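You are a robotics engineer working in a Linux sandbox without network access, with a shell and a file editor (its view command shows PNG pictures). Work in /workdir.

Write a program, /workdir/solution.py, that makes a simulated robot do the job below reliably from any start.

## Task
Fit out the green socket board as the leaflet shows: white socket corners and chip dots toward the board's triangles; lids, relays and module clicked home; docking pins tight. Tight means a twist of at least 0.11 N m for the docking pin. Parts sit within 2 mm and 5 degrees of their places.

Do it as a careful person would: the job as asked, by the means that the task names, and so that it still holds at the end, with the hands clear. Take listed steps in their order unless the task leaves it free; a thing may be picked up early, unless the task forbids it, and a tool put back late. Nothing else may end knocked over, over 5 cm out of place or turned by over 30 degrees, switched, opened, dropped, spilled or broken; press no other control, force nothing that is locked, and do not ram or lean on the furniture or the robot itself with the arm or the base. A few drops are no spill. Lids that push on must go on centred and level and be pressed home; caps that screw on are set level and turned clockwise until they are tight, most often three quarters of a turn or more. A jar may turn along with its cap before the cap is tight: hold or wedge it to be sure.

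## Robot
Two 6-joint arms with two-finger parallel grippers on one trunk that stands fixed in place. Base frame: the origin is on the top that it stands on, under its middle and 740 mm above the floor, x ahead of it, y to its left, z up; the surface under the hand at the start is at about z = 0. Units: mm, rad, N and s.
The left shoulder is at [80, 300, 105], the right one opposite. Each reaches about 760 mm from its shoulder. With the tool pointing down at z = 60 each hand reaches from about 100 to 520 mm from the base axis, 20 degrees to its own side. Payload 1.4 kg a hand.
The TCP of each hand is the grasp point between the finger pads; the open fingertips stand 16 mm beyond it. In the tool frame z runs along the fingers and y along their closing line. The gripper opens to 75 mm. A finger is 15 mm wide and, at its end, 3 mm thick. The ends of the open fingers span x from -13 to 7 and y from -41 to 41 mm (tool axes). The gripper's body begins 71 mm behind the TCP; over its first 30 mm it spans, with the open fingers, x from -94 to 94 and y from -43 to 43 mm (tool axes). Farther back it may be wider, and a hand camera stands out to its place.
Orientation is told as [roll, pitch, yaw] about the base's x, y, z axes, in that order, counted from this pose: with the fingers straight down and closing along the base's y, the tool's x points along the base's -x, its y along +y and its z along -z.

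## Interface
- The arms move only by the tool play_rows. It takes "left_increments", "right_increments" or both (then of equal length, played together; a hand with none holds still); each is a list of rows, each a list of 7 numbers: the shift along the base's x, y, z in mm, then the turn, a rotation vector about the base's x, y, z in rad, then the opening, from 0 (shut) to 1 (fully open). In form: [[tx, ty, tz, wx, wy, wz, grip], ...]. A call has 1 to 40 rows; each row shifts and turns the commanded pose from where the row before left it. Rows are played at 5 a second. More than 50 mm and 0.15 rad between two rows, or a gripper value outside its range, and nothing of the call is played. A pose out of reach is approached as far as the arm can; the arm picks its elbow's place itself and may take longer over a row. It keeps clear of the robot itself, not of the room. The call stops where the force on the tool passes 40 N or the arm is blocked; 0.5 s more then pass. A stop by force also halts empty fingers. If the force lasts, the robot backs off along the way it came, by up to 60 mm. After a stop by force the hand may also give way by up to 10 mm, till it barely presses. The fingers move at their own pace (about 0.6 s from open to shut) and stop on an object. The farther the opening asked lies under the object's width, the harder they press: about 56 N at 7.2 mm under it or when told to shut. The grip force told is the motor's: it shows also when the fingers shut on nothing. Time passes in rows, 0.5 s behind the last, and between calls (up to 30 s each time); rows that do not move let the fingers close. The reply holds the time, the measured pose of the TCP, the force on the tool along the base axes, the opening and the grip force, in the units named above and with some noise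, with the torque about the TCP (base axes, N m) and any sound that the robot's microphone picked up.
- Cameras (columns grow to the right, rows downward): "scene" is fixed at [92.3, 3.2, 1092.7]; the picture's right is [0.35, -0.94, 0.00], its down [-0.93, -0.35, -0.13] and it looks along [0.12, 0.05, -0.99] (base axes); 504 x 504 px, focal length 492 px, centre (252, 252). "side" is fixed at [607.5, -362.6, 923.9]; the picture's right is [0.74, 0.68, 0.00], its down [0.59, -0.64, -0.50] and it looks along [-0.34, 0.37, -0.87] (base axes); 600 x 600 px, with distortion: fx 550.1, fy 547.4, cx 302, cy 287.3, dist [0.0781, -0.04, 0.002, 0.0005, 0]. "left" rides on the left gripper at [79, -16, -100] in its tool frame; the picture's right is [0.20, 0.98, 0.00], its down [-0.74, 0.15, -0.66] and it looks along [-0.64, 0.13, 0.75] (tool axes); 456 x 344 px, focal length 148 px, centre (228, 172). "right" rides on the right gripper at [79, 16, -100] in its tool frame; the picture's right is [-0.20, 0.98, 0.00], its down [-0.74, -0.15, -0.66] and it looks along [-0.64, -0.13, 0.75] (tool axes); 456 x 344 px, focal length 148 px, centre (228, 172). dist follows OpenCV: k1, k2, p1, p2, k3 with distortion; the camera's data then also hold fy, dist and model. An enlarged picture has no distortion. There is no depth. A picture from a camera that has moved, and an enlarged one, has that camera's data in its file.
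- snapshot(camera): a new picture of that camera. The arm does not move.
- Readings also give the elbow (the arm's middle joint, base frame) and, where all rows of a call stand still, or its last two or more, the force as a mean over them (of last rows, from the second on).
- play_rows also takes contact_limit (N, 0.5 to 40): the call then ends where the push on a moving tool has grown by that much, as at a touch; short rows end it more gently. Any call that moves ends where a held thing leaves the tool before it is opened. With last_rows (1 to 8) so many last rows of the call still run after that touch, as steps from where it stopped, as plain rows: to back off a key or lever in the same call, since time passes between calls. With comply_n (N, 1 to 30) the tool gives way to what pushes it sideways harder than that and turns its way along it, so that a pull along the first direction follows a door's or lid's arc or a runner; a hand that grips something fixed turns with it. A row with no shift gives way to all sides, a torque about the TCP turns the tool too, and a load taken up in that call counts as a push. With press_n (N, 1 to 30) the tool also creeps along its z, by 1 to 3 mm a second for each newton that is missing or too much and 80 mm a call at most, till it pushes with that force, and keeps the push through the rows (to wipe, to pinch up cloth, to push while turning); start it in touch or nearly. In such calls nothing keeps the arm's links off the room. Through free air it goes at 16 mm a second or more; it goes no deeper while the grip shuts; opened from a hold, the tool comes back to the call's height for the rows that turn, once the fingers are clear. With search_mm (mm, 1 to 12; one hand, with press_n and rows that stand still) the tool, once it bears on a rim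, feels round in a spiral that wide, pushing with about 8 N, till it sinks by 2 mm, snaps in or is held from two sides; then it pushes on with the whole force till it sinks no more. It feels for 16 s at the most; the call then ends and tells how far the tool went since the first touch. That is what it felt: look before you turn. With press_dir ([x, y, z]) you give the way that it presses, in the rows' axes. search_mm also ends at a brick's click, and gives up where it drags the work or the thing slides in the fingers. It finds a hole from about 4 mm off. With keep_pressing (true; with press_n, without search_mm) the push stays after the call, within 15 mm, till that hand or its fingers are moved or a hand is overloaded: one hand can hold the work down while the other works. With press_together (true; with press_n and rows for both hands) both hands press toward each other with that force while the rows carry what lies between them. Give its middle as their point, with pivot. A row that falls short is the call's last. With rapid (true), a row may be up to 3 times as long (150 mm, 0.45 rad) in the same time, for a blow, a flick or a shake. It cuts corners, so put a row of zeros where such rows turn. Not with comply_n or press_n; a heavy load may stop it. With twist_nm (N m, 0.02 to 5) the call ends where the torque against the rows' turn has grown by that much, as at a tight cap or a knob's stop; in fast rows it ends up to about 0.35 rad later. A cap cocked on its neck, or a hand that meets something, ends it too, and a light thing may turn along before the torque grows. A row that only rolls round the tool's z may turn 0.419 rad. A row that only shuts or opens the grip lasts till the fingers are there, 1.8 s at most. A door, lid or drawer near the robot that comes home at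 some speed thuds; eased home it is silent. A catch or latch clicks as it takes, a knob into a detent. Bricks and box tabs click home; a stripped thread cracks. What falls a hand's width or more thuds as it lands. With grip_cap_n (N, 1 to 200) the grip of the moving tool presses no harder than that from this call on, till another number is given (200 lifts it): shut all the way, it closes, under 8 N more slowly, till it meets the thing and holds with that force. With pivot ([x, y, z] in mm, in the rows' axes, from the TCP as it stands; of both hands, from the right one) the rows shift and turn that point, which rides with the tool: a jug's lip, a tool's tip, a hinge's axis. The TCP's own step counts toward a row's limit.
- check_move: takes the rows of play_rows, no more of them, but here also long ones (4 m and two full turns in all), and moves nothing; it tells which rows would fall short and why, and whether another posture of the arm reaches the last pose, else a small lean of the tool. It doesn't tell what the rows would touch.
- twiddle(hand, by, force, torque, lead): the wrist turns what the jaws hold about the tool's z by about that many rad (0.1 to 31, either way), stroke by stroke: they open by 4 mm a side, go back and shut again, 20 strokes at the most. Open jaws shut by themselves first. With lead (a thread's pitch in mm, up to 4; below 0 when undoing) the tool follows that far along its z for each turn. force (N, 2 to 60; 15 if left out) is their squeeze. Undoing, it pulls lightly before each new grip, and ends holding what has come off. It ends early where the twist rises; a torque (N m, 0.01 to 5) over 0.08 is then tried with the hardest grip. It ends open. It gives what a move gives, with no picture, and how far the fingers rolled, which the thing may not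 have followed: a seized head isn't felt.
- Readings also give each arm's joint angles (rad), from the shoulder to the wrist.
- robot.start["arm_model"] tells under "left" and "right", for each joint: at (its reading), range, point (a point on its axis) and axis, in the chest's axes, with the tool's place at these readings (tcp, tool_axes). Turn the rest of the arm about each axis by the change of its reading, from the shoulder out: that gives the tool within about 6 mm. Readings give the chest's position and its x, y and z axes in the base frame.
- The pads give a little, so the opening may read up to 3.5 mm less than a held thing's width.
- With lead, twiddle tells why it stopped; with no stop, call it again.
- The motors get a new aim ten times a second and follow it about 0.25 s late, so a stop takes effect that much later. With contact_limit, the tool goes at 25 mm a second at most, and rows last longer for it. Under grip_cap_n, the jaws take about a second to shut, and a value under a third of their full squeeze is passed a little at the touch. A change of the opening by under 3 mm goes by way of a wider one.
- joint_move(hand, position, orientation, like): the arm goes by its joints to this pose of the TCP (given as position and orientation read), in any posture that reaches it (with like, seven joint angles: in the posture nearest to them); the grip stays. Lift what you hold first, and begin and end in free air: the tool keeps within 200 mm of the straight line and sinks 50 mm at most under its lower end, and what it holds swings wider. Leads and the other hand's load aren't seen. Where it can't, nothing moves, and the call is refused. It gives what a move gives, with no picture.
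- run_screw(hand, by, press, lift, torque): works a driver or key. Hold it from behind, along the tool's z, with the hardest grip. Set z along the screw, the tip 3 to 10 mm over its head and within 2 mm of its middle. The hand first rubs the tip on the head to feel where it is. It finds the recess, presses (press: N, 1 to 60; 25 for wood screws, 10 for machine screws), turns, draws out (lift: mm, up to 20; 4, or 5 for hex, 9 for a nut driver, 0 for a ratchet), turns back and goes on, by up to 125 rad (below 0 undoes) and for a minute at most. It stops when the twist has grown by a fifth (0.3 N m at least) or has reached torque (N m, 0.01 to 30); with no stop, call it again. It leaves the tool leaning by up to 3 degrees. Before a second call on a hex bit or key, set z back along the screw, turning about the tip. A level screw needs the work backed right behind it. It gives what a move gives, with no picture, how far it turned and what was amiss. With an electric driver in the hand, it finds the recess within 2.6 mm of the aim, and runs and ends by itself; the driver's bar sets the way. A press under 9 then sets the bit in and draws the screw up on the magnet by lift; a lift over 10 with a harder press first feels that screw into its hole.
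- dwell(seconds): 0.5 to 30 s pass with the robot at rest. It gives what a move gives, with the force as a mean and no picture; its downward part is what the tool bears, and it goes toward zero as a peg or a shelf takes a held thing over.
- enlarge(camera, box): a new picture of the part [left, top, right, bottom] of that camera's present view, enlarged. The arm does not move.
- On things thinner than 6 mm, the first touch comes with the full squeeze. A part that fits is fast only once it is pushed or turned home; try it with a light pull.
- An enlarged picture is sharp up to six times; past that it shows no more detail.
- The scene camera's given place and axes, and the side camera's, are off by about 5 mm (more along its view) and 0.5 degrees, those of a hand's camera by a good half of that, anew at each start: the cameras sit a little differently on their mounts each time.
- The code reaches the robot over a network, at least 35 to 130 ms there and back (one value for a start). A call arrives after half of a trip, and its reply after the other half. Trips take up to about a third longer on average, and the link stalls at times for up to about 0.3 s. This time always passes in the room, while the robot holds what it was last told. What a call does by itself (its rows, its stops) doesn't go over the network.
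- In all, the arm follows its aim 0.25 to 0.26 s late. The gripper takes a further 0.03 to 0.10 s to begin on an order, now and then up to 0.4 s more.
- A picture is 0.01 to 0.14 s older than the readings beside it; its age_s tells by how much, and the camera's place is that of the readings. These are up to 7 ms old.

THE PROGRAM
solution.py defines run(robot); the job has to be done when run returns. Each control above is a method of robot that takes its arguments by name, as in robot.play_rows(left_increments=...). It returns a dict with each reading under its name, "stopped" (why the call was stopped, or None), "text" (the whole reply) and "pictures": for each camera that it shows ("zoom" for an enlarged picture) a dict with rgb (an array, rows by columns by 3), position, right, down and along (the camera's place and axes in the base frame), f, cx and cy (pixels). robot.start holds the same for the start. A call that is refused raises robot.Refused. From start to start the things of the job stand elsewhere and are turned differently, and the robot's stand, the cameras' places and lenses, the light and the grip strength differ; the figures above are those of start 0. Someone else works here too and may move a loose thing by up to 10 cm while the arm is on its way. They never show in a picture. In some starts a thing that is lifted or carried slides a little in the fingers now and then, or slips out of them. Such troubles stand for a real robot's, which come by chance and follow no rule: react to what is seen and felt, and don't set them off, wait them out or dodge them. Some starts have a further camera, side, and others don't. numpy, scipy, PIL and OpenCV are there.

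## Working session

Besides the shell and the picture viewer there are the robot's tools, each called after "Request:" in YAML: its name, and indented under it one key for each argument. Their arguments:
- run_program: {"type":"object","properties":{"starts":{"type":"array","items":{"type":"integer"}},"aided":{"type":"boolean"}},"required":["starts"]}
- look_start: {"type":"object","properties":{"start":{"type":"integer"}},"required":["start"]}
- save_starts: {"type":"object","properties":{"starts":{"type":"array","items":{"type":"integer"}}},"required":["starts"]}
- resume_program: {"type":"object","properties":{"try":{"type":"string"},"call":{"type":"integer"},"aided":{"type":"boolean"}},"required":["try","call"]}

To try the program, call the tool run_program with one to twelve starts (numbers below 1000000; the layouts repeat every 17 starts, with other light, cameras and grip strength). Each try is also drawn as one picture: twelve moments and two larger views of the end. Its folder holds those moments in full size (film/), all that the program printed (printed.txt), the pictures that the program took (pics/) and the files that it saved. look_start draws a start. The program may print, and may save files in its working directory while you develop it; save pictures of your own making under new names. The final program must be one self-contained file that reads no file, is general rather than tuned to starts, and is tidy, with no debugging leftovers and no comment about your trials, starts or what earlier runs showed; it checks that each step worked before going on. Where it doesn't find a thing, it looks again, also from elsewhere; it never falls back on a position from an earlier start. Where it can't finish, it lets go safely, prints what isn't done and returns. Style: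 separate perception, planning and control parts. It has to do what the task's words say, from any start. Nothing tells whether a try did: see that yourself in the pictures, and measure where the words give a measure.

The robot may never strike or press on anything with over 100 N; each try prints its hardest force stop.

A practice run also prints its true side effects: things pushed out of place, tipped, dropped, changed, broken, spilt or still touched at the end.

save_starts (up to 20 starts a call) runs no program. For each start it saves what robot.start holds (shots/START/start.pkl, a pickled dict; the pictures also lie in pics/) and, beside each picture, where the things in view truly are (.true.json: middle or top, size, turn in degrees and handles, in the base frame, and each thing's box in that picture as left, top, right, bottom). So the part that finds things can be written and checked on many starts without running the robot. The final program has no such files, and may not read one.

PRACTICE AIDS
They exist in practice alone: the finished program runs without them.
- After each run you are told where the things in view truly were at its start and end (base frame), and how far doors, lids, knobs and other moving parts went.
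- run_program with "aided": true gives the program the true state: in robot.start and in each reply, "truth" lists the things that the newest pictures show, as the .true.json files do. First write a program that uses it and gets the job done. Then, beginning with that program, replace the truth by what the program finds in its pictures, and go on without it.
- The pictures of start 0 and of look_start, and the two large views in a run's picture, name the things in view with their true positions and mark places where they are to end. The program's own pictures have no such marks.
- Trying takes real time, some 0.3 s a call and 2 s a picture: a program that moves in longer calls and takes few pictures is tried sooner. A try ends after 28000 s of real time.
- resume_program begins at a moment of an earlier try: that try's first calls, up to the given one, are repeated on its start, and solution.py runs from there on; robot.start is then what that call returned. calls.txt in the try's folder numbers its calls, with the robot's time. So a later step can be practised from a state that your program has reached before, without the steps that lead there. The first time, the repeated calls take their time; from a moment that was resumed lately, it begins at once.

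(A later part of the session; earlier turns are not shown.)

```bash
cd /workdir && ls && wc -l src/*.py && cat cfg.py && free -m
```

```text
build.py
cfg.py
ed.py
exp
lib.py
pics
py
runs
sh.py
shots
solution.py
src
start0
tools.py
    10 src/00_head.py
   144 src/10_geometry.py
    76 src/20_camera.py
   152 src/25_shapes.py
   136 src/30_fit.py
   208 src/35_models.py
   119 src/38_bench.py
    52 src/40_arm_model.py
   142 src/45_table.py
   142 src/47_parts.py
    56 src/50_closeups.py
    75 src/60_clearance.py
    97 src/62_routes.py
    97 src/64_grasps.py
   241 src/66_planner.py
   193 src/70_arm.py
   126 src/72_hands.py
   164 src/74_survey.py
   248 src/76_skills.py
    80 src/78_screwing.py
   116 src/80_job.py
  2674 total
CFG={}
               total        used        free      shared  buff/cache   available
Mem:            3984         297        3725          13         172        3687
Swap:              0           0           0
```

```bash
cd /workdir && cat src/76_skills.py src/78_screwing.py src/80_job.py
```

```text
# ======================================================================
# Control: handling parts
# ======================================================================

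class Handling:
    """Takes parts up, sets them down and passes them from hand to hand."""

    SEEN = 0.42     # the least support of a fit that is believed

    def __init__(self, hands):
        self.hands, self.bench = hands, hands.bench

    def _sight_resting(self, arm, part, place):
        """The pose of a part that should rest at `place`, as a close-up shows it; None if it is not there."""
        kind, bench = part.kind, self.bench
        view, camera = arm.look(part.middle, kind.radius + 22)
        screens = [arm.fingers()] + [(solid, frame, -0.5) for solid, frame, _ in bench.fixtures + bench.carriers()]
        rest = replace(bench, parts=[other for other in bench.parts if other is not part])
        fit = fit_resting(kind, place, view, camera, screens + rest.screens(), 10)
        if kind.sides or fit.support < 0.55:
            other = recognise(kind, part.middle, view, camera, screens, rest)
            if other is not None and other.evidence > fit.evidence + 0.06 * fit.length:
                fit = other
        return keyed(kind, fit.pose, view, camera) if fit.support > self.SEEN else None

    def pick(self, part, access):
        """Take a part up; returns the arm, or None if the part turns out to lie otherwise than the plan has it."""
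        arm, place = self.hands.arms[access.side], access.place
        self.hands.park(self.hands.other(arm))
        arm.opening = access.opening
        self.hands.travel(arm, access.clear)
        for _ in range(2):
            arm.stand()
            seen = self._sight_resting(arm, part, place)
            if seen is None:
                self.bench.parts.remove(part)
                self.bench.phantoms.append(part)
                raise Setback(f"the {part.kind.name} is not where it was")
            seen = nearest_alike(part.kind, seen, place)
            if (gap(seen, access.place) > np.array([8, 9 * DEG])).any():
                part.pose, part.doubt = seen, 2.0
                return None
            fix, miss, place = seen @ inverse(access.place), gap(arm.pose, seen @ inverse(access.place) @ access.clear)[0], seen
            if miss < 0.5 * (access.opening - access.grasp.width) - 1:
                break
            arm.line(fix @ access.clear)
        arm.line(fix @ access.lifted, 8)
        arm.settle(fix @ access.lifted)
        arm.line(fix @ access.tool, 4)
        arm.settle(fix @ access.tool, tries=2)
        if gap(arm.pose, fix @ access.tool)[0] > 3 or not arm.take(part, place, access.grasp.width):
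            arm.let_go(access.opening)
            arm.line(fix @ access.clear, 6)
            raise Setback(f"the {arm.side} hand did not get hold of the {part.kind.name}")
        self.bench.parts.remove(part)
        arm.line(fix @ access.lifted, 4)
        arm.line(fix @ access.clear)
        arm.check_hold()
        return arm

    def set_down(self, arm, access):
        self.hands.travel(arm, access.clear)
        arm.check_hold()
        tool = access.place @ inverse(arm.hold)
        arm.line(shifted(tool, EZ * 5))
        arm.settle(shifted(tool, EZ * 5))
        arm.nudge(-EZ * (arm.pose[2, 3] - tool[2, 3] + 3.5), 2, may_stop=True)
        arm.ease()
        part = arm.let_go(access.opening)
        part.pose, part.doubt = access.place, 2.0
        self.bench.parts.append(part)
        self.leave(arm, access)

    @staticmethod
    def leave(arm, access):
        """Draw the open hand back from a part, the way that it came."""
        start = arm.pose
        arm.line(shifted(start, access.lifted[:3, 3] - access.tool[:3, 3]), 5)
        arm.line(shifted(start, access.clear[:3, 3] - access.tool[:3, 3]))

    def hand_over(self, giver, handover):
        """Pass the held part to the other hand; returns that arm."""
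        taker, part, grasp = self.hands.other(giver), giver.part, handover.grasp
        self.hands.park(taker)
        self.hands.travel(giver, handover.place @ inverse(giver.hold))
        giver.check_hold()
        giver.settle(handover.place @ inverse(giver.hold))
        place, taker.opening = giver.held_pose, grasp.width + 2 * HANDOVER_GAP
        self.hands.travel(taker, backed(place @ grasp.tool, BACK_OFF))
        taker.stand()
        for distance in (24, 16, 0):
            view, camera = taker.look(transform(place, part.kind.middle), part.kind.radius + 15)
            fit = search_shape(part.kind.shape, place, spread(2.5, 1 * DEG), view, camera, 8, [taker.fingers(), giver.fingers()])
            if fit.support < 0.35:
                break
            place = fit.pose
            taker.line(backed(place @ grasp.tool, distance), 4)
            taker.settle(backed(place @ grasp.tool, distance))
        if fit.support < 0.35 or not taker.take(part, place, grasp.width):
            self.draw_back(taker, grasp.width)
            raise Setback(f"the {taker.side} hand could not take over the {part.kind.name}")
        self.draw_back(giver, giver.grip_width)
        taker.check_hold()
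        self.hands.park(giver)
        return taker

    @staticmethod
    def draw_back(arm, width):
        arm.let_go(width + 2 * HANDOVER_GAP)
        arm.line(backed(arm.pose, BACK_OFF), 6)


class Mounting:
    """Puts a held part into its seat, guided by close-ups that show both the part and the board."""

    AIMS = [(0, 0), (0, 0), (0, 0), (0.9, 0), (-0.9, 0), (0, 0.9), (0, -0.9)]   # along and across the line of sight
    HEIGHTS = [4.5, 3.6, 3.0, 2.6, 2.4]     # over the seat's mouth, while the part is aligned
    PRESS, SEARCH = 26.0, 8.0

    def __init__(self, hands):
        self.hands, self.link, self.bench = hands, hands.link, hands.bench

    def sight_board(self, arm, view, camera, screens, reach):
        """What carries the board, as recorded, to where this hand's picture shows it."""
        fit = fit_board(self.bench.board, view, camera, [arm.fingers(), *screens, *self.bench.screens()], reach)
        if fit.support < 0.4 and reach < 10:
            return self.sight_board(arm, view, camera, screens, 10)
        if fit.support < 0.4:
            raise Setback("the board is not where it was")
        return fit.pose @ inverse(self.bench.board)

    def _mounted_screens(self, fix):
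        bodies = [(BOARD_SHAPE, self.bench.board, 0.0), *self.bench.screens()]
        return [(shape, fix @ place, -0.5) for shape, place, _ in bodies]

    def _measure(self, arm, place, reach=0):
        """Update the hold, and tell where the seat truly is."""
        kind = arm.part.kind
        view, camera = arm.look((transform(arm.held_pose, kind.middle) + place[:3, 3]) / 2, kind.radius + 22)
        seen = arm.update_hold(view, camera, self._mounted_screens(np.eye(4)), (reach, 8))
        return self.sight_board(arm, view, camera, [(kind.screen, seen, 0.7)], reach) @ place

    def _height(self, arm, place):
        goal = self._measure(arm, place)
        return arm.held_pose[2, 3] - goal[2, 3]

    def _align(self, arm, place, aim):
        """Bring the part down to just over its seat's mouth; returns the pose that it is to go into."""
        along = unit(arm.sight * [1, 1, 0])
        offset = aim[0] * along + aim[1] * np.cross(EZ, along)
        for number, height in enumerate(self.HEIGHTS):
            goal = shifted(self._measure(arm, place, 0 if number else 5), offset)
            shift, spin = difference(arm.held_pose, shifted(goal, EZ * (arm.part.kind.plug + height)))
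            tilted, askew = np.hypot(*spin[:2]) > (1.6 if number else 0.6) * DEG, abs(spin[2]) > 0.7 * DEG
            if number and np.hypot(*shift[:2]) < 0.4 + 0.1 * number and not tilted and not askew:
                break
            arm.line(nudged(arm.held_pose, np.append(shift, spin * [tilted, tilted, askew])) @ inverse(arm.hold), 3)
        return goal

    @staticmethod
    def _lower(arm, goal):
        """Go straight down until the part should bear on its seat."""
        shift = goal[:3, 3] - arm.held_pose[:3, 3]
        depth = 0.7 - shift[2] - (PIN_ENTRY - 1.5 if arm.part.kind is PIN else 0)
        depths = np.linspace(0.3, depth, math.ceil(depth / 1.5) + 1)
        arm.visit([shifted(arm.pose, [*shift[:2], -z]) for z in depths], may_stop=True)

    def _click_home(self, arm, goal, place, search):
        """Tells whether the part was heard to click. Where it has missed, the touch tells how far off it looked."""
        clicks, kind = self.link.clicks, arm.part.kind
        self._lower(arm, goal)
        if self.link.clicks == clicks:
            miss = self._height(arm, place) - kind.plug
            arm.press(self.PRESS, **search)
            if self.link.clicks == clicks and kind is not LID and -3 < miss < 3:
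                correction = 0.7 * miss / arm.sight[2]
                arm.range_error += correction
                arm.hold = inverse(arm.pose) @ shifted(arm.held_pose, -arm.sight * correction)
        return self.link.clicks > clicks

    def _slide_home(self, arm, goal, place, search):
        """Tells whether the part was seen to go into its seat."""
        kind = arm.part.kind
        inside = kind.plug - (0.8 if kind is PIN else 1.6 if kind is CHIP else 2.5)
        self._lower(arm, goal)
        height = self._height(arm, place)
        if height > inside and search and kind not in (PIN, CHIP):
            arm.press(self.PRESS / 2, **search)
            height = self._height(arm, place)
        if height < inside and kind is not PIN and arm.nudge(-EZ * 3, 1.5, may_stop=True):
            arm.nudge(EZ * 3, may_stop=True)
        return height < inside

    def _comes_free(self, arm, place):
        """Lift the part off its seat, unless a light pull shows that it is fast."""
        for pulls in range(1, 5):
            arm.nudge(EZ * 3.5, 2, may_stop=True)
            height = self._height(arm, place)
            if height > arm.part.kind.plug + 1:
                return True
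            if height < arm.part.kind.plug - 3.5 and (arm.load < -8 or pulls == 4):
                arm.press(self.PRESS / 2)
                return False
        return True

    def _insert(self, arm, seat, place, clear):
        """Try until the part is in its seat; tells whether a click has confirmed that."""
        home = self._click_home if seat.clicks else self._slide_home
        for number, aim in enumerate(self.AIMS):
            if home(arm, self._align(arm, place, aim), place, {"search_mm": self.SEARCH} if number else {}):
                return seat.clicks
            if not self._comes_free(arm, place):
                return False
        arm.line(clear)
        raise Setback(f"the {seat.name} does not go in")

    def _check_seated(self, arm, part, seat, place):
        kind = seat.kind
        arm.stand()
        view, camera = arm.look(transform(place, kind.middle), kind.radius + 22)
        fix = self.sight_board(arm, view, camera, [(kind.screen, shifted(place, EZ * 2), 2.5)], 4)
        fit = fit_seated(kind, fix @ place, view, camera, [arm.fingers(), *self._mounted_screens(fix)])
        if fit.support < 0.35 or (gap(fit.pose, fix @ place) > np.array([2.2, 4 * DEG])).any():
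            part.pose = inverse(fix) @ fit.pose
            raise Setback(f"the {seat.name} does not sit in its place")

    def mount(self, arm, seat, access):
        place = shifted(access.place, -EZ * seat.kind.drop)
        self.hands.travel(arm, access.clear)
        arm.line(access.lifted, 8)
        arm.stand()
        clicked = self._insert(arm, seat, place, access.clear)
        if seat.kind is PIN:
            return Screwing(self, arm, seat, place).run()
        arm.ease()
        part = arm.let_go(access.opening)
        part.pose = place
        try:
            if clicked:
                self.bench.fill(seat, part, place)
            Handling.leave(arm, access)
            if not clicked:
                self._check_seated(arm, part, seat, place)
                self.bench.fill(seat, part, place)
        finally:
            self.bench.parts.append(part)


class Screwing:
    """Turns a docking pin, which the hand has just set into its bush, down its thread until it is tight."""

    GRIP, TWIST = 35.0, 0.22    # N and N m: the fingers slip at well over this twist, and well under what strips the thread
    OPENING, STEP, PITCH = 30.0, 0.13, 1.0
    STROKES = 24

    def __init__(self, mounting, arm, seat, place):
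        self.mounting, self.hands, self.bench = mounting, mounting.hands, mounting.bench
        self.arm, self.seat, self.place = arm, seat, place
        self.clutter = Clutter(self.bench.bodies())

    def _arc(self, arm, tool, axis, direction):
        """The poses through which the tool can turn about the pin, until something is in the way."""
        mover, poses = Mover(arm.model, self.clutter, self.OPENING), []
        for angle in np.arange(1, 48) * self.STEP * direction:
            turned = pose(axis) @ turn(EZ, angle) @ pose(-axis) @ tool
            if not mover.fits(turned, -1.0) or arm.model.actual.margin(turned) < 0.12:
                break
            poses.append(turned)
        return poses

    def _grip_pose(self, arm, goal, height):
        """The upright tool round the pin's collar, at the present roll."""
        yaw = yaw_of(pose(axes=arm.pose[:3, :3] @ TOOL_DOWN))
        return pose(goal[:3, 3] + EZ * (height + PIN.floor + 0.5 + TIP), rotation(EZ * yaw) @ TOOL_DOWN)

    def _stroke(self, arm, tool, axis):
        """Turn clockwise as far as the hand can go; tells the angle, and whether the twist stopped it."""
        arc = self._arc(arm, tool, axis, -1)
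        sink = np.linspace(0.6, 0.6 + len(arc) * self.STEP * self.PITCH / (2 * math.pi), len(arc))
        before = arm.pose
        free = not arc or arm.visit([shifted(pose_, -EZ * z) for pose_, z in zip(arc, sink)], may_stop=True, twist_nm=self.TWIST)
        return -yaw_of(arm.pose @ inverse(before)) % (2 * math.pi), not free

    def _sight(self, arm, height):
        """The seat's true pose, and how high over it the pin stands."""
        view, camera = arm.look(self.place[:3, 3] + EZ * 25, 50)
        fix = self.mounting.sight_board(arm, view, camera, [(PIN.screen, shifted(self.place, EZ * height), 2.0)], 4)
        goal = fix @ self.place
        fit = search_shape(PIN.shape, shifted(goal, EZ * height), spread([0.4, 0.4, 2], [3 * DEG, 3 * DEG, 0.1 * DEG]),
                           view, camera, 3, [arm.fingers(), (BOARD_SHAPE, fix @ self.bench.board, -0.3)])
        if fit.support < 0.4 or fit.pose[2, 2] < math.cos(8 * DEG):
            raise Setback(f"the {self.seat.name} does not stand in its bush")
        return goal, fit.pose[2, 3] - goal[2, 3]

    def _tighten(self, arm):
        height, stops = PIN_ENTRY, 0
        for _ in range(self.STROKES):
            goal, height = self._sight(arm, height)
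            if stops >= 2 and height < 1.2:
                return True
            tool = self._grip_pose(arm, goal, max(height, 0))
            arc = [tool] + self._arc(arm, tool, goal[:3, 3], 1)
            arm.line(tool, 4)
            arm.visit(arc)
            arm.settle(arc[-1])
            arm.set_opening(0, grip_cap_n=self.GRIP)
            if abs(arm.width - 19) > 2.5:
                raise Setback(f"the {arm.side} hand did not get hold of the {self.seat.name}")
            angle, stopped = self._stroke(arm, arc[-1], goal[:3, 3])
            stops = stops + 1 if stopped and (not stops or angle < 1.6) else int(stopped)
            arm.set_opening(self.OPENING, may_stop=True)
        return False

    def run(self):
        arm = self.arm
        try:
            self._stroke(arm, arm.pose, arm.held_pose[:3, 3])
            part = arm.let_go(self.OPENING)
            if not self._tighten(arm):
                raise Setback(f"the {self.seat.name} does not get tight")
            self.bench.fill(self.seat, part, self.place)
            self.bench.parts.append(part)
        finally:
            arm.part = None
            arm.set_opening(self.OPENING, may_stop=True, grip_cap_n=200)
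            arm.nudge(EZ * 55, 10)


# ======================================================================
# The job
# ======================================================================

class Job:
    """Works through the leaflet. After any setback it frees the hands, looks again and plans anew."""

    TRIES = 12      # for each step of the leaflet

    def __init__(self, robot):
        self.bench = Bench()
        self.hands = Hands(Link(robot), self.bench)
        self.survey, self.handling, self.mounting = Survey(self.hands), Handling(self.hands), Mounting(self.hands)
        self.steps = leaflet_steps()
        self.shunned = set()    # hands and grasps that have failed in this step
        self.staged = False     # whether a part has been set down in this step to be taken anew

    def planner(self, part, seat, slack=0.0, strangers=True):
        return Planner(self.bench, self.hands.models, self.hands.allows, part, seat, slack, strangers)

    def choose(self, seats):
        """A loose part, one of these seats for it, and the pick that starts it on its way there."""
        parts = self.bench.loose(seats[0].kind)
        costs = {(part, seat): getattr(self.planner(part, seat).straight(self.shunned), "cost", 20.0) for part in parts for seat in seats}

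        def total(pair):
            return costs[pair] * 1.01 + sum(cost for other, cost in costs.items() if not set(other) & set(pair))

        for may_stage, ease in itertools.product([False] * self.staged + [True], ((0.0, True), (1.5, True), (1.5, False))):
            for part, seat in sorted(costs, key=total):
                access = self.planner(part, seat, *ease).pick(self.shunned, may_stage)
                if access is not None:
                    return part, seat, access
        self.shunned.clear()
        raise Setback(f"no hand can get a {seats[0].kind.name} to its seat")

    def advance(self, seats):
        """Bring a part to one of these seats, or to a spot from which it can get there."""
        for _ in range(3):
            part, seat, access = self.choose(seats)
            self.shunned.add((access.side, access.grasp))
            arm = self.handling.pick(part, access)
            if arm is not None:
                break
            self.shunned.remove((access.side, access.grasp))
        while arm is not None and arm.part is not None:
            step = next(filter(None, (self.planner(part, seat, *ease).onward(arm.side, arm.grasp) for ease in ((0.8, True), (2.0, False)))), None)
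            if step is None:
                raise Setback(f"the {part.kind.name} cannot get to its seat as it is held")
            if isinstance(step, Handover):
                arm = self.handling.hand_over(arm, step)
            elif step.mounts:
                self.mounting.mount(arm, seat, step)
            else:
                self.handling.set_down(arm, step)
                self.staged = True
        self.shunned.discard((access.side, access.grasp))

    def free_hands(self):
        """Set down what the hands hold, and lift them clear of the table."""
        for arm in self.hands.arms.values():
            if arm.part is None:
                arm.set_opening(max(arm.opening, arm.width + 4.5), may_stop=True)
            if arm.pose[2, 3] < 75:
                arm.nudge(EZ * min(75 - arm.pose[2, 3], 45), 8, may_stop=True)
        for arm in self.hands.arms.values():
            if arm.part is not None:
                self.hands.park(self.hands.other(arm))
                access = self.planner(arm.part, Seat("", arm.part.kind, np.eye(4)), 1.0).anywhere(arm.side, arm.grasp)
                if access is None:
                    raise Setback(f"there is no place to set the {arm.part.kind.name} down")
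                self.handling.set_down(arm, access)

    def work(self, step):
        self.shunned, self.staged = set(), False
        for _ in range(self.TRIES):
            seats = [seat for seat in step if seat.part is None and (seat.under is None or seat.under.part is not None)]
            if not seats:
                return
            try:
                self.free_hands()
                self.survey.refresh()
                self.survey.find(seats[0].kind)
                if not self.bench.loose(seats[0].kind):
                    return print(f"No {seats[0].kind.name} is to be found.")
                self.advance(seats)
            except Setback as setback:
                print(f"Setback: {setback}.")

    def prepare(self):
        self.survey.find_board()
        for arm in self.hands.arms.values():
            Calibration(self.hands, arm).run()
        self.survey.first_look()

    def finish(self):
        self.free_hands()
        for arm in self.hands.arms.values():
            self.hands.park(arm)

    def run(self):
        try:
            self.prepare()
            for step in self.steps:
                self.work(step)
            self.finish()
        except Setback as setback:
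            print(f"Gave up: {setback}.")
        undone = [seat.name for step in self.steps for seat in step if seat.part is None]
        print("Not done: " + ", ".join(undone) + "." if undone else "The board is fitted out.")


def run(robot):
    Job(robot).run()
```

```bash
cd /workdir && cat src/60_clearance.py src/62_routes.py src/64_grasps.py src/66_planner.py
```

```text
# ======================================================================
# Planning: keeping the hand, its load and the arm clear of things
# ======================================================================

TIP = 16.0
FINGER_LEVELS = [(TIP, -6, 6, 0, 3), (2, -20, 6.5, 0, 5.3), (-19, -40, 7, 0, 9.5), (-33, -60, 7, 0, 16),
                 (-42, -94, 7, 0, 24), (-57, -94, 7, 0, 32)]


class Hand:
    """The room that a gripper takes at one opening: points in its tool frame, each with a distance to keep."""

    def __init__(self, side, opening):
        camera_y = -16 if side == "left" else 16
        rails = 112 + max(0, opening - 35)
        self.solids = finger_solids(opening, FINGER_LEVELS) + [box(100, rails, -80, -57, -40)]
        points = np.concatenate([surface_points(solid, 4 if solid.corners[:, 2].min() > 0 else 11) for solid in self.solids])
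        points = np.unique(points.round(2), axis=0)
        balls = np.array([(-44, 0, -z, 42) for z in (100, 130, 160)] + [(84, camera_y, -106, 24)]
                         + [(x, camera_y / 2, -128 + x / 4, 14) for x in (0, 20, 40, 60)], float)
        self.solids += [octagon(76, -175, -80, -44), box(36, 36, -124, -88, 84, camera_y), box(80, 24, -138, -105, 30, camera_y / 2)]
        self.points = np.concatenate([points, balls[:, :3]])
        self.margins = np.concatenate([0.5 + 0.06 * (TIP - points[:, 2]), balls[:, 3]])

    @cached_property
    def clutter(self):
        return Clutter((solid, np.eye(4), 0.0) for solid in self.solids)


@lru_cache(maxsize=None)
def _hand(side, opening):
    return Hand(side, opening)


def hand_at(side, opening):
    return _hand(side, round(opening))


def arm_balls(points):
    """Balls, as middles and radii, that cover the upper arm, the forearm and the wrist."""
    _, shoulder, elbow, wrist, side, _ = points
    middles = np.concatenate([np.linspace(shoulder, elbow, 6), np.linspace(elbow, wrist, 6)[1:], [side]])
    return middles, np.full(len(middles), 48.0)


class Clutter:
    """Convex bodies on the table, each given as a solid, its pose and how far to grow it."""

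    def __init__(self, bodies):
        self.bodies = list(bodies)
        count = max([len(solid.planes) for solid, _, _ in self.bodies], default=1)
        self.planes = np.zeros((len(self.bodies), count, 4), np.float32)
        self.low, self.high = np.zeros((2, len(self.bodies), 3))
        for number, (solid, frame, grow) in enumerate(self.bodies):
            planes = solid.planes @ inverse(frame) - [0, 0, 0, grow]
            self.planes[number] = planes[np.arange(count) % len(planes)]
            corners = transform(frame, solid.corners)
            self.low[number], self.high[number] = corners.min(0) - grow, corners.max(0) + grow

    def room(self, points, margins, enough=20.0):
        """The least distance of the points from any body, less their margins; `enough` at the most."""
        reach = (np.broadcast_to(margins, len(points)) + enough)[:, None]
        above, below = points + reach, points - reach
        bodies = np.flatnonzero(((self.low < above.max(0)) & (self.high > below.min(0))).all(1))
        if not len(bodies):
            return enough
        near = ((self.low[bodies, None] < above) & (self.high[bodies, None] > below)).all(2)
        body, point = np.nonzero(near)
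        if not len(body):
            return enough
        planes = self.planes[bodies[body]]
        distance = (np.einsum("nkj,nj->nk", planes[..., :3], points[point]) + planes[..., 3]).max(1)
        return min(enough, (distance - reach[point, 0]).min() + enough)


def arm_bodies(model, joints, opening):
    """An arm that stands still, as bodies for the other one to keep clear of."""
    tool, points, _ = model.actual.chain(joints)
    bodies = [(solid, tool, 8.0) for solid in hand_at(model.side, opening).solids]
    for start, end in zip(points[1:4], points[2:5]):
        axes = Rotation.align_vectors([end - start], [EZ])[0].as_matrix()
        bodies.append((octagon(90, -40, np.linalg.norm(end - start) + 40), pose(start, axes), 5.0))
    return bodies + [(octagon(150, -60, 75), pose(points[2]), 5.0)]


class Mover:
    """One arm among the things on the table, with its fingers at some opening and perhaps a load."""

    JOINT_MARGIN = 0.04

    def __init__(self, model, clutter, opening, load=None, tips_on_table=False):
        self.arm, self.clutter = model.actual, clutter
        self.hand = hand_at(model.side, opening)
        self.points, self.margins = self.hand.points, self.hand.margins
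        if load is not None:
            self.points, self.margins = np.concatenate([self.points, load]), np.append(self.margins, np.full(len(load), 0.5))
        self.off_table = self.points[:, 2] < (-4 if tips_on_table else np.inf)

    def reaches(self, tool):
        return self.arm.margin(tool) > self.JOINT_MARGIN

    def room(self, joints, enough):
        """How far the hand, its load and the arm stay from touching anything; `enough` at the most."""
        tool, axes, _ = self.arm.chain(joints)
        points = transform(tool, self.points)
        middles, radii = arm_balls(axes)
        own = np.linalg.norm(points[::4, None] - middles[:6], axis=2) - radii[:6] - self.margins[::4, None] / 2
        return min(self.clutter.room(points, self.margins, enough), self.clutter.room(middles[4:], radii[4:], enough),
                   (points[:, 2] - self.margins)[self.off_table].min(), own.min())

    def fits(self, tool, room=0.0):
        return self.reaches(tool) and self.room(self.arm.solve(tool), room + 1) >= room

    def leaned(self, tool, pivot=None, room=None):
        """The pose, leaned about a point toward or away from the arm's base as little as it takes; else None."""
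        pivot = tool[:3, 3] if pivot is None else pivot
        axis = np.cross(unit(np.append(pivot[:2] - self.arm.base, 0)), EZ)
        for lean in sorted(range(-45, 61, 3), key=abs):
            result = pose(pivot) @ turn(axis, lean * DEG) @ pose(-pivot) @ tool
            if self.reaches(result) if room is None else self.fits(result, room):
                return result
        return None

    def _lifted(self, joints, height, radius):
        tool = self.arm.chain(joints)[0]
        offset = tool[:2, 3] - self.arm.base
        position = self.arm.base + unit(offset) * np.clip(np.linalg.norm(offset), *radius)
        result = self.leaned(pose([*position, max(height, tool[2, 3])], tool[:3, :3]))
        return joints if result is None else self.arm.solve(result)

    def _slack(self, route, worst):
        """The least room along a route beyond what is wanted, which is little at its ends; gives up below `worst`."""
        steps = np.array([route[0]] + joint_steps(self.arm, route, 14.0, 0.1))
        way = np.append(0, np.cumsum(np.abs(np.diff(steps, axis=0) * [350, 350, 300, 200, 170, 100]).max(1)))
        wanted = np.minimum(np.minimum(way, way[-1] - way) * 0.2 - 1.5, 12.0)
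        slack = 0.0
        for joints, room in zip(steps[1:-1], wanted[1:-1]):
            slack = min(slack, self.room(joints, max(room, 0) + 1) - room)
            if slack < worst:
                break
        return slack

    def route(self, start, goal, allowed):
        """Joint waypoints from joint angles to a tool pose, over and round what is in the way; None if there are none."""
        end = self.arm.solve(goal)
        best, most = None, -10.0
        ways = [(height, radius) for radius in ((0, 999), (190, 400), (230, 300)) for height in (90, 115, 145, 200)]
        if gap(self.arm.chain(start)[0], goal)[0] < 45:
            ways.insert(0, (0, (0, 999)))
        for height, radius in ways:
            route = [start, self._lifted(start, height, (0, 999)), self._lifted(start, height, radius),
                     self._lifted(end, height, radius), self._lifted(end, height, (0, 999)), end]
            slack = self._slack(route, most)
            if slack > most and allowed(route):
                best, most = route, slack
            if most >= 0:
                break
        return best


def joint_steps(arm, route, shift, spin):
    """Joint angles along a route, so close together that the tool's steps stay under these sizes."""
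    steps = []
    for start, end in zip(route, route[1:]):
        if np.abs(end - start).max() < 1e-4:
            continue
        tools = [arm.chain(joints)[0] for joints in np.linspace(start, end, 5)]
        longest = np.max([gap(a, b) for a, b in zip(tools, tools[1:])], axis=0)
        steps += list(np.linspace(start, end, math.ceil(4.3 * (longest / [shift, spin]).max()) + 1)[1:])
    return steps or [route[-1]]


# ======================================================================
# Planning: ways to hold a part, and to reach it where it lies or goes
# ======================================================================

FINGER_OUTLINE = np.array([(-6, TIP), (6, TIP), (7, -19), (-40, -19), (-20, 2)], float)
HANDOVER_GAP, BACK_OFF = 4.0, 38.0


@dataclass(eq=False)
class Grasp:
    tool: np.ndarray    # the tool's pose in the part's frame
    width: float
    cost: float = 0.0

    def lowest(self, up):
        """How far down the fingers reach, along a direction in the part's frame."""
        return (transform(self.tool, np.insert(FINGER_OUTLINE, 1, 0, axis=1)) @ up).min()


def grip_cost(kind, faces, tool):
    """The cost of a grasp by how much of the faces its pads cover, and how centrally; None if too little."""
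    x, y, z = transform(inverse(tool), kind.points).T
    if ((np.abs(y) > faces.size[faces.axis] / 2 + 1) & (z < TIP + 2) & (x < 8) & (x > z - TIP - 8)).any():
        return None
    shares = [[0] if axis == faces.axis else np.arange(-4, 5) / 9 for axis in range(3)]
    spots = np.array(list(itertools.product(*shares))) * faces.size + faces.centre
    x, _, z = transform(inverse(tool), spots).T
    covered = (z < TIP) & (z > -10) & (x < 6) & (x > np.maximum(-12, z - TIP - 5))
    if covered.sum() < 3:
        return None
    depth = np.ptp(z[covered]) + faces.size[2 if faces.axis < 2 else 0] / 9
    if depth < min(5.5, faces.size[2] - 1.5):
        return None
    return 8 / depth + 0.12 * np.linalg.norm(spots[covered, :2].mean(0))


@lru_cache(maxsize=None)
def grasps_of(kind, up=UP):
    """Grasps, best first, of a part that rests with this axis of its own up."""
    grasps, rise = [], np.array(up, float)
    floor = kind.floor if up == UP else 1.5 - kind.resting(up)[2, 3]
    shifts = list(itertools.product((0, -4, 4), (0, 4, 8))) if kind.turns == 2 or kind is PIN else [(0, 0)]
    for faces, flip, lean in itertools.product(kind.faces, (1, -1), np.arange(-48, 49, 8) * DEG):
        if up[faces.axis]:
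            continue
        closing = np.eye(3)[faces.axis]
        approach = rotation(closing * lean) @ -rise
        axes = np.column_stack([np.cross(flip * closing, approach), flip * closing, approach])
        reach = min(10.0, np.abs(approach) @ faces.size / 2 + 5)
        for offset, shallower in shifts:
            aim = faces.centre + axes[:, 0] * (offset + (0 if kind is PIN and up == UP else 2))
            grasp = Grasp(pose(aim + approach * (reach - TIP), axes), faces.size[faces.axis])
            grasp.tool = backed(grasp.tool, max(0, floor - grasp.lowest(rise)) / math.cos(lean) + shallower)
            cost = grip_cost(kind, faces, grasp.tool)
            if cost is not None:
                grasp.cost = cost + faces.cost + 3 * lean * lean + 0.5 * abs(lean) + 0.03 * abs(offset)
                grasps.append(grasp)
    return sorted(grasps, key=lambda grasp: grasp.cost)


def alike(kind, place):
    """The poses that the part cannot be told from, with the same axis up."""
    poses = [place @ turn(EZ, 2 * math.pi * k / kind.turns) for k in range(kind.turns)]
    return [other for other in poses if other[2, :3] @ place[2, :3] > 0.99]


def nearest_alike(kind, place, near):
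    """The same part's pose, turned to look alike, that is nearest to another pose."""
    return min((place @ turn(EZ, 2 * math.pi * k / kind.turns) for k in range(kind.turns)), key=lambda other: gap(other, near)[1])


def variants(kind, grasp):
    """The same grasp on the part turned to look alike."""
    return [replace(grasp, tool=turn(EZ, 2 * math.pi * k / kind.turns) @ grasp.tool)
            for k in range(0, kind.turns, 6 if kind is PIN else 1)]


def backed(tool, distance):
    return shifted(tool, -tool[:3, 2] * distance)


def hands_room(side, grasp, other_side, other):
    """The least room between two hands on one part, while either opens and draws back from it."""
    if grasp.tool[:3, 2] @ other.tool[:3, 2] > math.cos(55 * DEG):
        return -1.0
    room = 3.0
    for (side_a, a), (side_b, b) in itertools.permutations([(side, grasp), (other_side, other)]):
        still, moving = hand_at(side_a, a.width), hand_at(side_b, b.width + 2 * HANDOVER_GAP)
        for distance in (0, 12, BACK_OFF):
            relative = inverse(a.tool) @ backed(b.tool, distance)
            room = min(room, still.clutter.room(transform(relative, moving.points), moving.margins + 1, 3),
                       moving.clutter.room(transform(inverse(relative), still.points), still.margins + 1, 3))
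            if room < 0:
                return room
    return room


# ======================================================================
# Planning: how a part gets to its seat
# ======================================================================

PICK_LIFT, HOVER = 8.0, 6.0
STAGING_COST, HANDOVER_COST = 6.0, 8.0
GUARDED = 180.0     # the robot may keep a hand out of places this near to its column or to an arm's foot
OTHER = {"left": "right", "right": "left"}


@dataclass
class Access:
    """How a hand comes to a part's place and leaves it."""
    side: str
    grasp: Grasp
    place: np.ndarray   # the part's pose there
    tool: np.ndarray    # the tool's pose there,
    lifted: np.ndarray  # straight above it,
    clear: np.ndarray   # and where the fingertips are well over the part
    opening: float
    cost: float
    mounts: bool = False

    def moved(self, motion):
        return replace(self, **{name: motion @ getattr(self, name) for name in ("place", "tool", "lifted", "clear")})


@dataclass
class Handover:
    place: np.ndarray   # the part's pose in the air
    grasp: Grasp        # the taking hand's grasp
    cost: float


def cheapest(options):
    return min(filter(None, options), key=lambda option: option.cost, default=None)


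def dearer(option, extra):
    return option and replace(option, cost=option.cost + extra)


class Planner:
    """Ways for one part to one seat: straight there, from hand to hand, or by a free spot on the table.

    `allows` tells whether the robot lets its hands go to some poses; `slack` (mm) eases all clearances.
    """

    def __init__(self, bench, models, allows, part, seat, slack=0.0, strangers=True):
        self.models, self.allows, self.part, self.kind, self.slack = models, allows, part, part.kind, slack
        self.clutter = Clutter((solid, frame, grow - slack) for solid, frame, grow in bench.bodies([part], strangers))
        self.goal = shifted(bench.board @ seat.place, EZ * self.kind.drop)
        for method in ("mounting", "handover", "finishers"):
            setattr(self, method, lru_cache(maxsize=None)(getattr(self, method)))

    def _access(self, side, grasp, place, lift):
        model, tool = self.models[side], place @ grasp.tool
        margin = model.actual.margin(tool)
        if margin < Mover.JOINT_MARGIN + (0 if self.slack else 0.04):
            return None
        lifted = shifted(tool, EZ * lift)
        height = transform(place, self.kind.points)[:, 2].max() + 16 - grasp.lowest(place[2, :3]) - place[2, 3]
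        inward = unit(np.append(model.base - tool[:2, 3], 0))
        inward -= tool[:3, 1] * (inward @ tool[:3, 1])
        for gap_cost, finger_gap in ((0, 6.5), (0.6, 4.0), (2.0, 2.2)):
            mover = Mover(model, self.clutter, grasp.width + 2 * finger_gap, tips_on_table=True)
            room = mover.room(model.actual.solve(tool), 3.0)
            if room < 0 or not mover.fits(lifted):
                continue
            for way in (EZ, -tool[:3, 2], EZ + inward * 0.7):
                clear = shifted(lifted, way / way[2] * max(height - lift, 12))
                if mover.fits(clear) and mover.fits(between(lifted, clear, 0.5)) and self.allows({side: [clear, lifted, tool]}):
                    cost = gap_cost + (3 - room) / 4 + max(0, 0.25 - margin) * 3
                    return Access(side, grasp, place, tool, lifted, clear, grasp.width + 2 * finger_gap, cost)
        return None

    def access(self, side, grasp, place, lift=PICK_LIFT):
        """The cheapest access to any of the poses that look like this one, starting by `lift` mm straight up; or None."""
        best = None
        for other in sorted(alike(self.kind, place), key=lambda other: -self.models[side].actual.margin(other @ grasp.tool)):
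            best = cheapest([best, self._access(side, grasp, other, lift)])
            if best is not None and best.cost < 0.8:
                break
        return best

    def mounting(self, side, grasp):
        """The access to the seat with a grasp, or None."""
        if grasp.tool[2, 2] > -math.cos((6 if self.kind is PIN else 52) * DEG + 0.04 * self.slack):
            return None
        found = self.access(side, grasp, self.goal, self.kind.plug + HOVER - self.kind.drop)
        return found and replace(found, mounts=True)

    def _cheapest(self, side, up, find, count, least=0.0):
        """The cheapest few of what `find` gives, at a cost of `least` or more, for the grasps with this axis up."""
        found = []
        for grasp in grasps_of(self.kind, up):
            if len(found) >= count and grasp.cost + least > found[count - 1][0].cost:
                break
            option = dearer(find(side, grasp), grasp.cost)
            if option is not None:
                found = sorted(found + [(option, grasp)], key=lambda pair: pair[0].cost)
        return found[:count]

    def finishers(self, side, up):
        """The best grasps, on the part with this axis up, from which it needs no setting down again; with their costs."""
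        found = self._cheapest(side, up, self.mounting, 60) if up == UP else self._cheapest(side, up, self.finishing, 4, HANDOVER_COST + 1)
        return [(option.cost, grasp) for option, grasp in found]

    def finishing(self, side, grasp):
        mounting = self.mounting(side, grasp)
        return mounting if mounting is not None and mounting.cost < 4 else cheapest([mounting, self.handover(side, grasp)])

    def onward(self, side, grasp):
        """What a hand should do with the part that it holds: an Access to the seat or to a free spot, a Handover, or None."""
        mounting = self.mounting(side, grasp)
        if mounting is not None:
            return mounting
        return (self.staging(side, grasp, upright=True) or self.handover(side, grasp, ask=True)
                or self.staging(side, grasp, upright=False))

    def taking(self, side, grasp):
        """The access to the part where it lies, or None. On its seat it is taken the way it was brought."""
        place = nearest_alike(self.kind, self.part.pose, self.goal)
        if (gap(place, self.goal) < np.array([self.kind.plug + 3, 20 * DEG])).all():
            mounting = self.mounting(side, grasp)
            return mounting and mounting.moved(place @ inverse(self.goal))
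        return self.access(side, grasp, self.part.pose)

    def straight(self, shunned=()):
        """The best pick from which the same hand can mount the part, or None."""
        def both(side, grasp):
            mounting = None if (side, grasp) in shunned else self.mounting(side, grasp)
            return mounting and dearer(self.taking(side, grasp), mounting.cost)

        return cheapest(option for side in self.models for option, _ in self._cheapest(side, self.part.up, both, 1))

    def pick(self, shunned=(), may_stage=True):
        """The best pick from which the part can get to its seat in any way, or None."""
        best = self.straight(shunned)
        if best is not None and best.cost < STAGING_COST + 4:
            return best
        options = [dearer(self.access(side, grasp, self.part.pose), grasp.cost) for side in self.models
                   for grasp in grasps_of(self.kind, self.part.up) if (side, grasp) not in shunned]
        options = sorted(filter(None, options), key=lambda option: option.cost)
        steep = [option for option in options if UP in self._attitudes(option.grasp)]
        for way, tried, least in ((partial(self.staging, upright=True), steep[:6 * may_stage], STAGING_COST + 4),
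                                  (self.handover, options[:60], HANDOVER_COST + 4),
                                  (partial(self.staging, upright=False), options[:12 * may_stage], STAGING_COST + HANDOVER_COST + 8)):
            for option in tried:
                if best is not None and best.cost < option.cost + least:
                    break
                onward = way(option.side, option.grasp)
                best = cheapest([best, onward and dearer(option, onward.cost)])
        return best

    @cached_property
    def _spots(self):
        """Free spots on the table, those between the arms first."""
        body = [(0, 0)] + [model.base for model in self.models.values()]
        grid = np.array([spot for spot in itertools.product(range(135, 480, 15), range(-390, 391, 15))
                         if all(math.dist(spot, point) > GUARDED + 20 for point in body)], float)
        ring = circle(2 * self.kind.radius + 14, count=12)
        rooms = np.array([self.clutter.room(at_height(np.vstack([ring, ring / 2, [0, 0]]) + spot, 4), 0, 22) for spot in grid])
        order = np.argsort(np.linalg.norm(grid - [225, 0], axis=1) - 5 * rooms)
        spots = []
        for spot in grid[order][rooms[order] > 0]:
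            if all(np.linalg.norm(spot - other) > 28 for other in spots):
                spots.append(spot)
        return spots[:40]

    def _attitudes(self, grasp):
        """The part's axes that can point up when it is set down from this grasp, the upright one first."""
        sides = [tuple(sign * x for x in up) for up in self.kind.sides for sign in (1, -1)]
        return [up for up in [UP] * (self.kind is not MODULE) + sides + [DOWN]
                if grasp.tool[:3, 2] @ up < -0.6 and grasp.lowest(up) + self.kind.resting(up)[2, 3] > self.kind.floor * (self.kind is CHIP) - 1.0]

    def _settings(self, side, grasp, up):
        """Accesses to free spots with the part resting in this way, each with its spot's rank."""
        rest = self.kind.resting(up)
        for rank, spot in enumerate(self._spots):
            for yaw in np.arange(0, 2 * math.pi / (self.kind.turns if up[2] else 1) - 1e-3, 30 * DEG):
                down = self.access(side, grasp, flat_pose(*spot, 0, yaw) @ rest)
                if down is not None:
                    yield rank, down

    def anywhere(self, side, grasp):
        """The access to any free spot, or None."""
        return next((down for up in self._attitudes(grasp) for _, down in self._settings(side, grasp, up)), None)

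    def staging(self, side, grasp, upright):
        """The access to a spot where the part can rest, upright or not, and be taken anew for its seat; or None."""
        for up in [up for up in self._attitudes(grasp) if (up == UP) == upright]:
            takings = sorted(((cost, taker, taking) for taker in self.models for cost, taking in self.finishers(taker, up)[:4]),
                             key=lambda option: option[0])
            best = None
            for rank, down in self._settings(side, grasp, up) if takings else ():
                if best is not None and best.cost < STAGING_COST + takings[0][0] + 1.0 + 0.2 * rank:
                    break
                for cost, taker, taking in takings:
                    cost += STAGING_COST + 0.1 * rank
                    again = (best is None or cost + down.cost < best.cost) and self.access(taker, taking, down.place)
                    best = cheapest([best, again and dearer(down, cost + again.cost)])
            if best is not None:
                return best
        return None

    def handover(self, side, grasp, ask=False):
        """A handover to a grasp with which the other hand can mount the part, or None. The robot is asked only if told."""
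        options = [(cost + (3 - room) * 0.6, variant) for cost, taking in self.finishers(OTHER[side], UP)
                   for variant in variants(self.kind, taking)
                   for room in [hands_room(side, grasp, OTHER[side], variant)] if room >= -self.slack / 2]
        for cost, taking in sorted(options, key=lambda option: option[0])[:6]:
            place = self._meeting({side: grasp, OTHER[side]: taking}, ask)
            if place is not None:
                return Handover(place, taking, cost + HANDOVER_COST)
        return None

    def _meeting(self, grasps, ask):
        """A pose in the air between the arms at which both can hold the part, or None."""
        left, right = grasps["left"].tool[:3], grasps["right"].tool[:3]
        across = unit(right[:, 2] - left[:, 2])
        down = left[:, 2] + right[:, 2] + 0.05 * (left[:, 0] + right[:, 0]) + 0.01 * left[:, 0]
        down = unit(down - across * (down @ across))
        level = np.array([np.cross(across, -down), across, -down])
        options = []
        for x, swing, lean, bank in itertools.product((220, 280), (0, -30, 30, -60, 60), (0, 25, 50), (0, -25, 25)):
            axes = rotation(EZ * swing * DEG) @ rotation(-EY * lean * DEG) @ rotation(EX * bank * DEG) @ level
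            place = pose(np.array([x, 0, 135]) - axes @ self.kind.middle, axes)
            margin = 0.45
            for side, grasp in grasps.items():
                margin = min(margin, self.models[side].actual.margin(place @ grasp.tool)) if margin > 0.15 else margin
            if margin > 0.15:
                options.append((abs(swing) / 200 + lean / 200 + abs(bank) / 100 - 3 * margin, place))
        for _, place in sorted(options, key=lambda option: option[0])[:8]:
            tools = {side: [backed(place @ grasp.tool, BACK_OFF), place @ grasp.tool] for side, grasp in grasps.items()}
            if all(Mover(self.models[side], self.clutter, grasps[side].width + 2 * HANDOVER_GAP).fits(tool, 10)
                   for side in tools for tool in tools[side]) and (not ask or self.allows(tools)):
                return place
        return None
```

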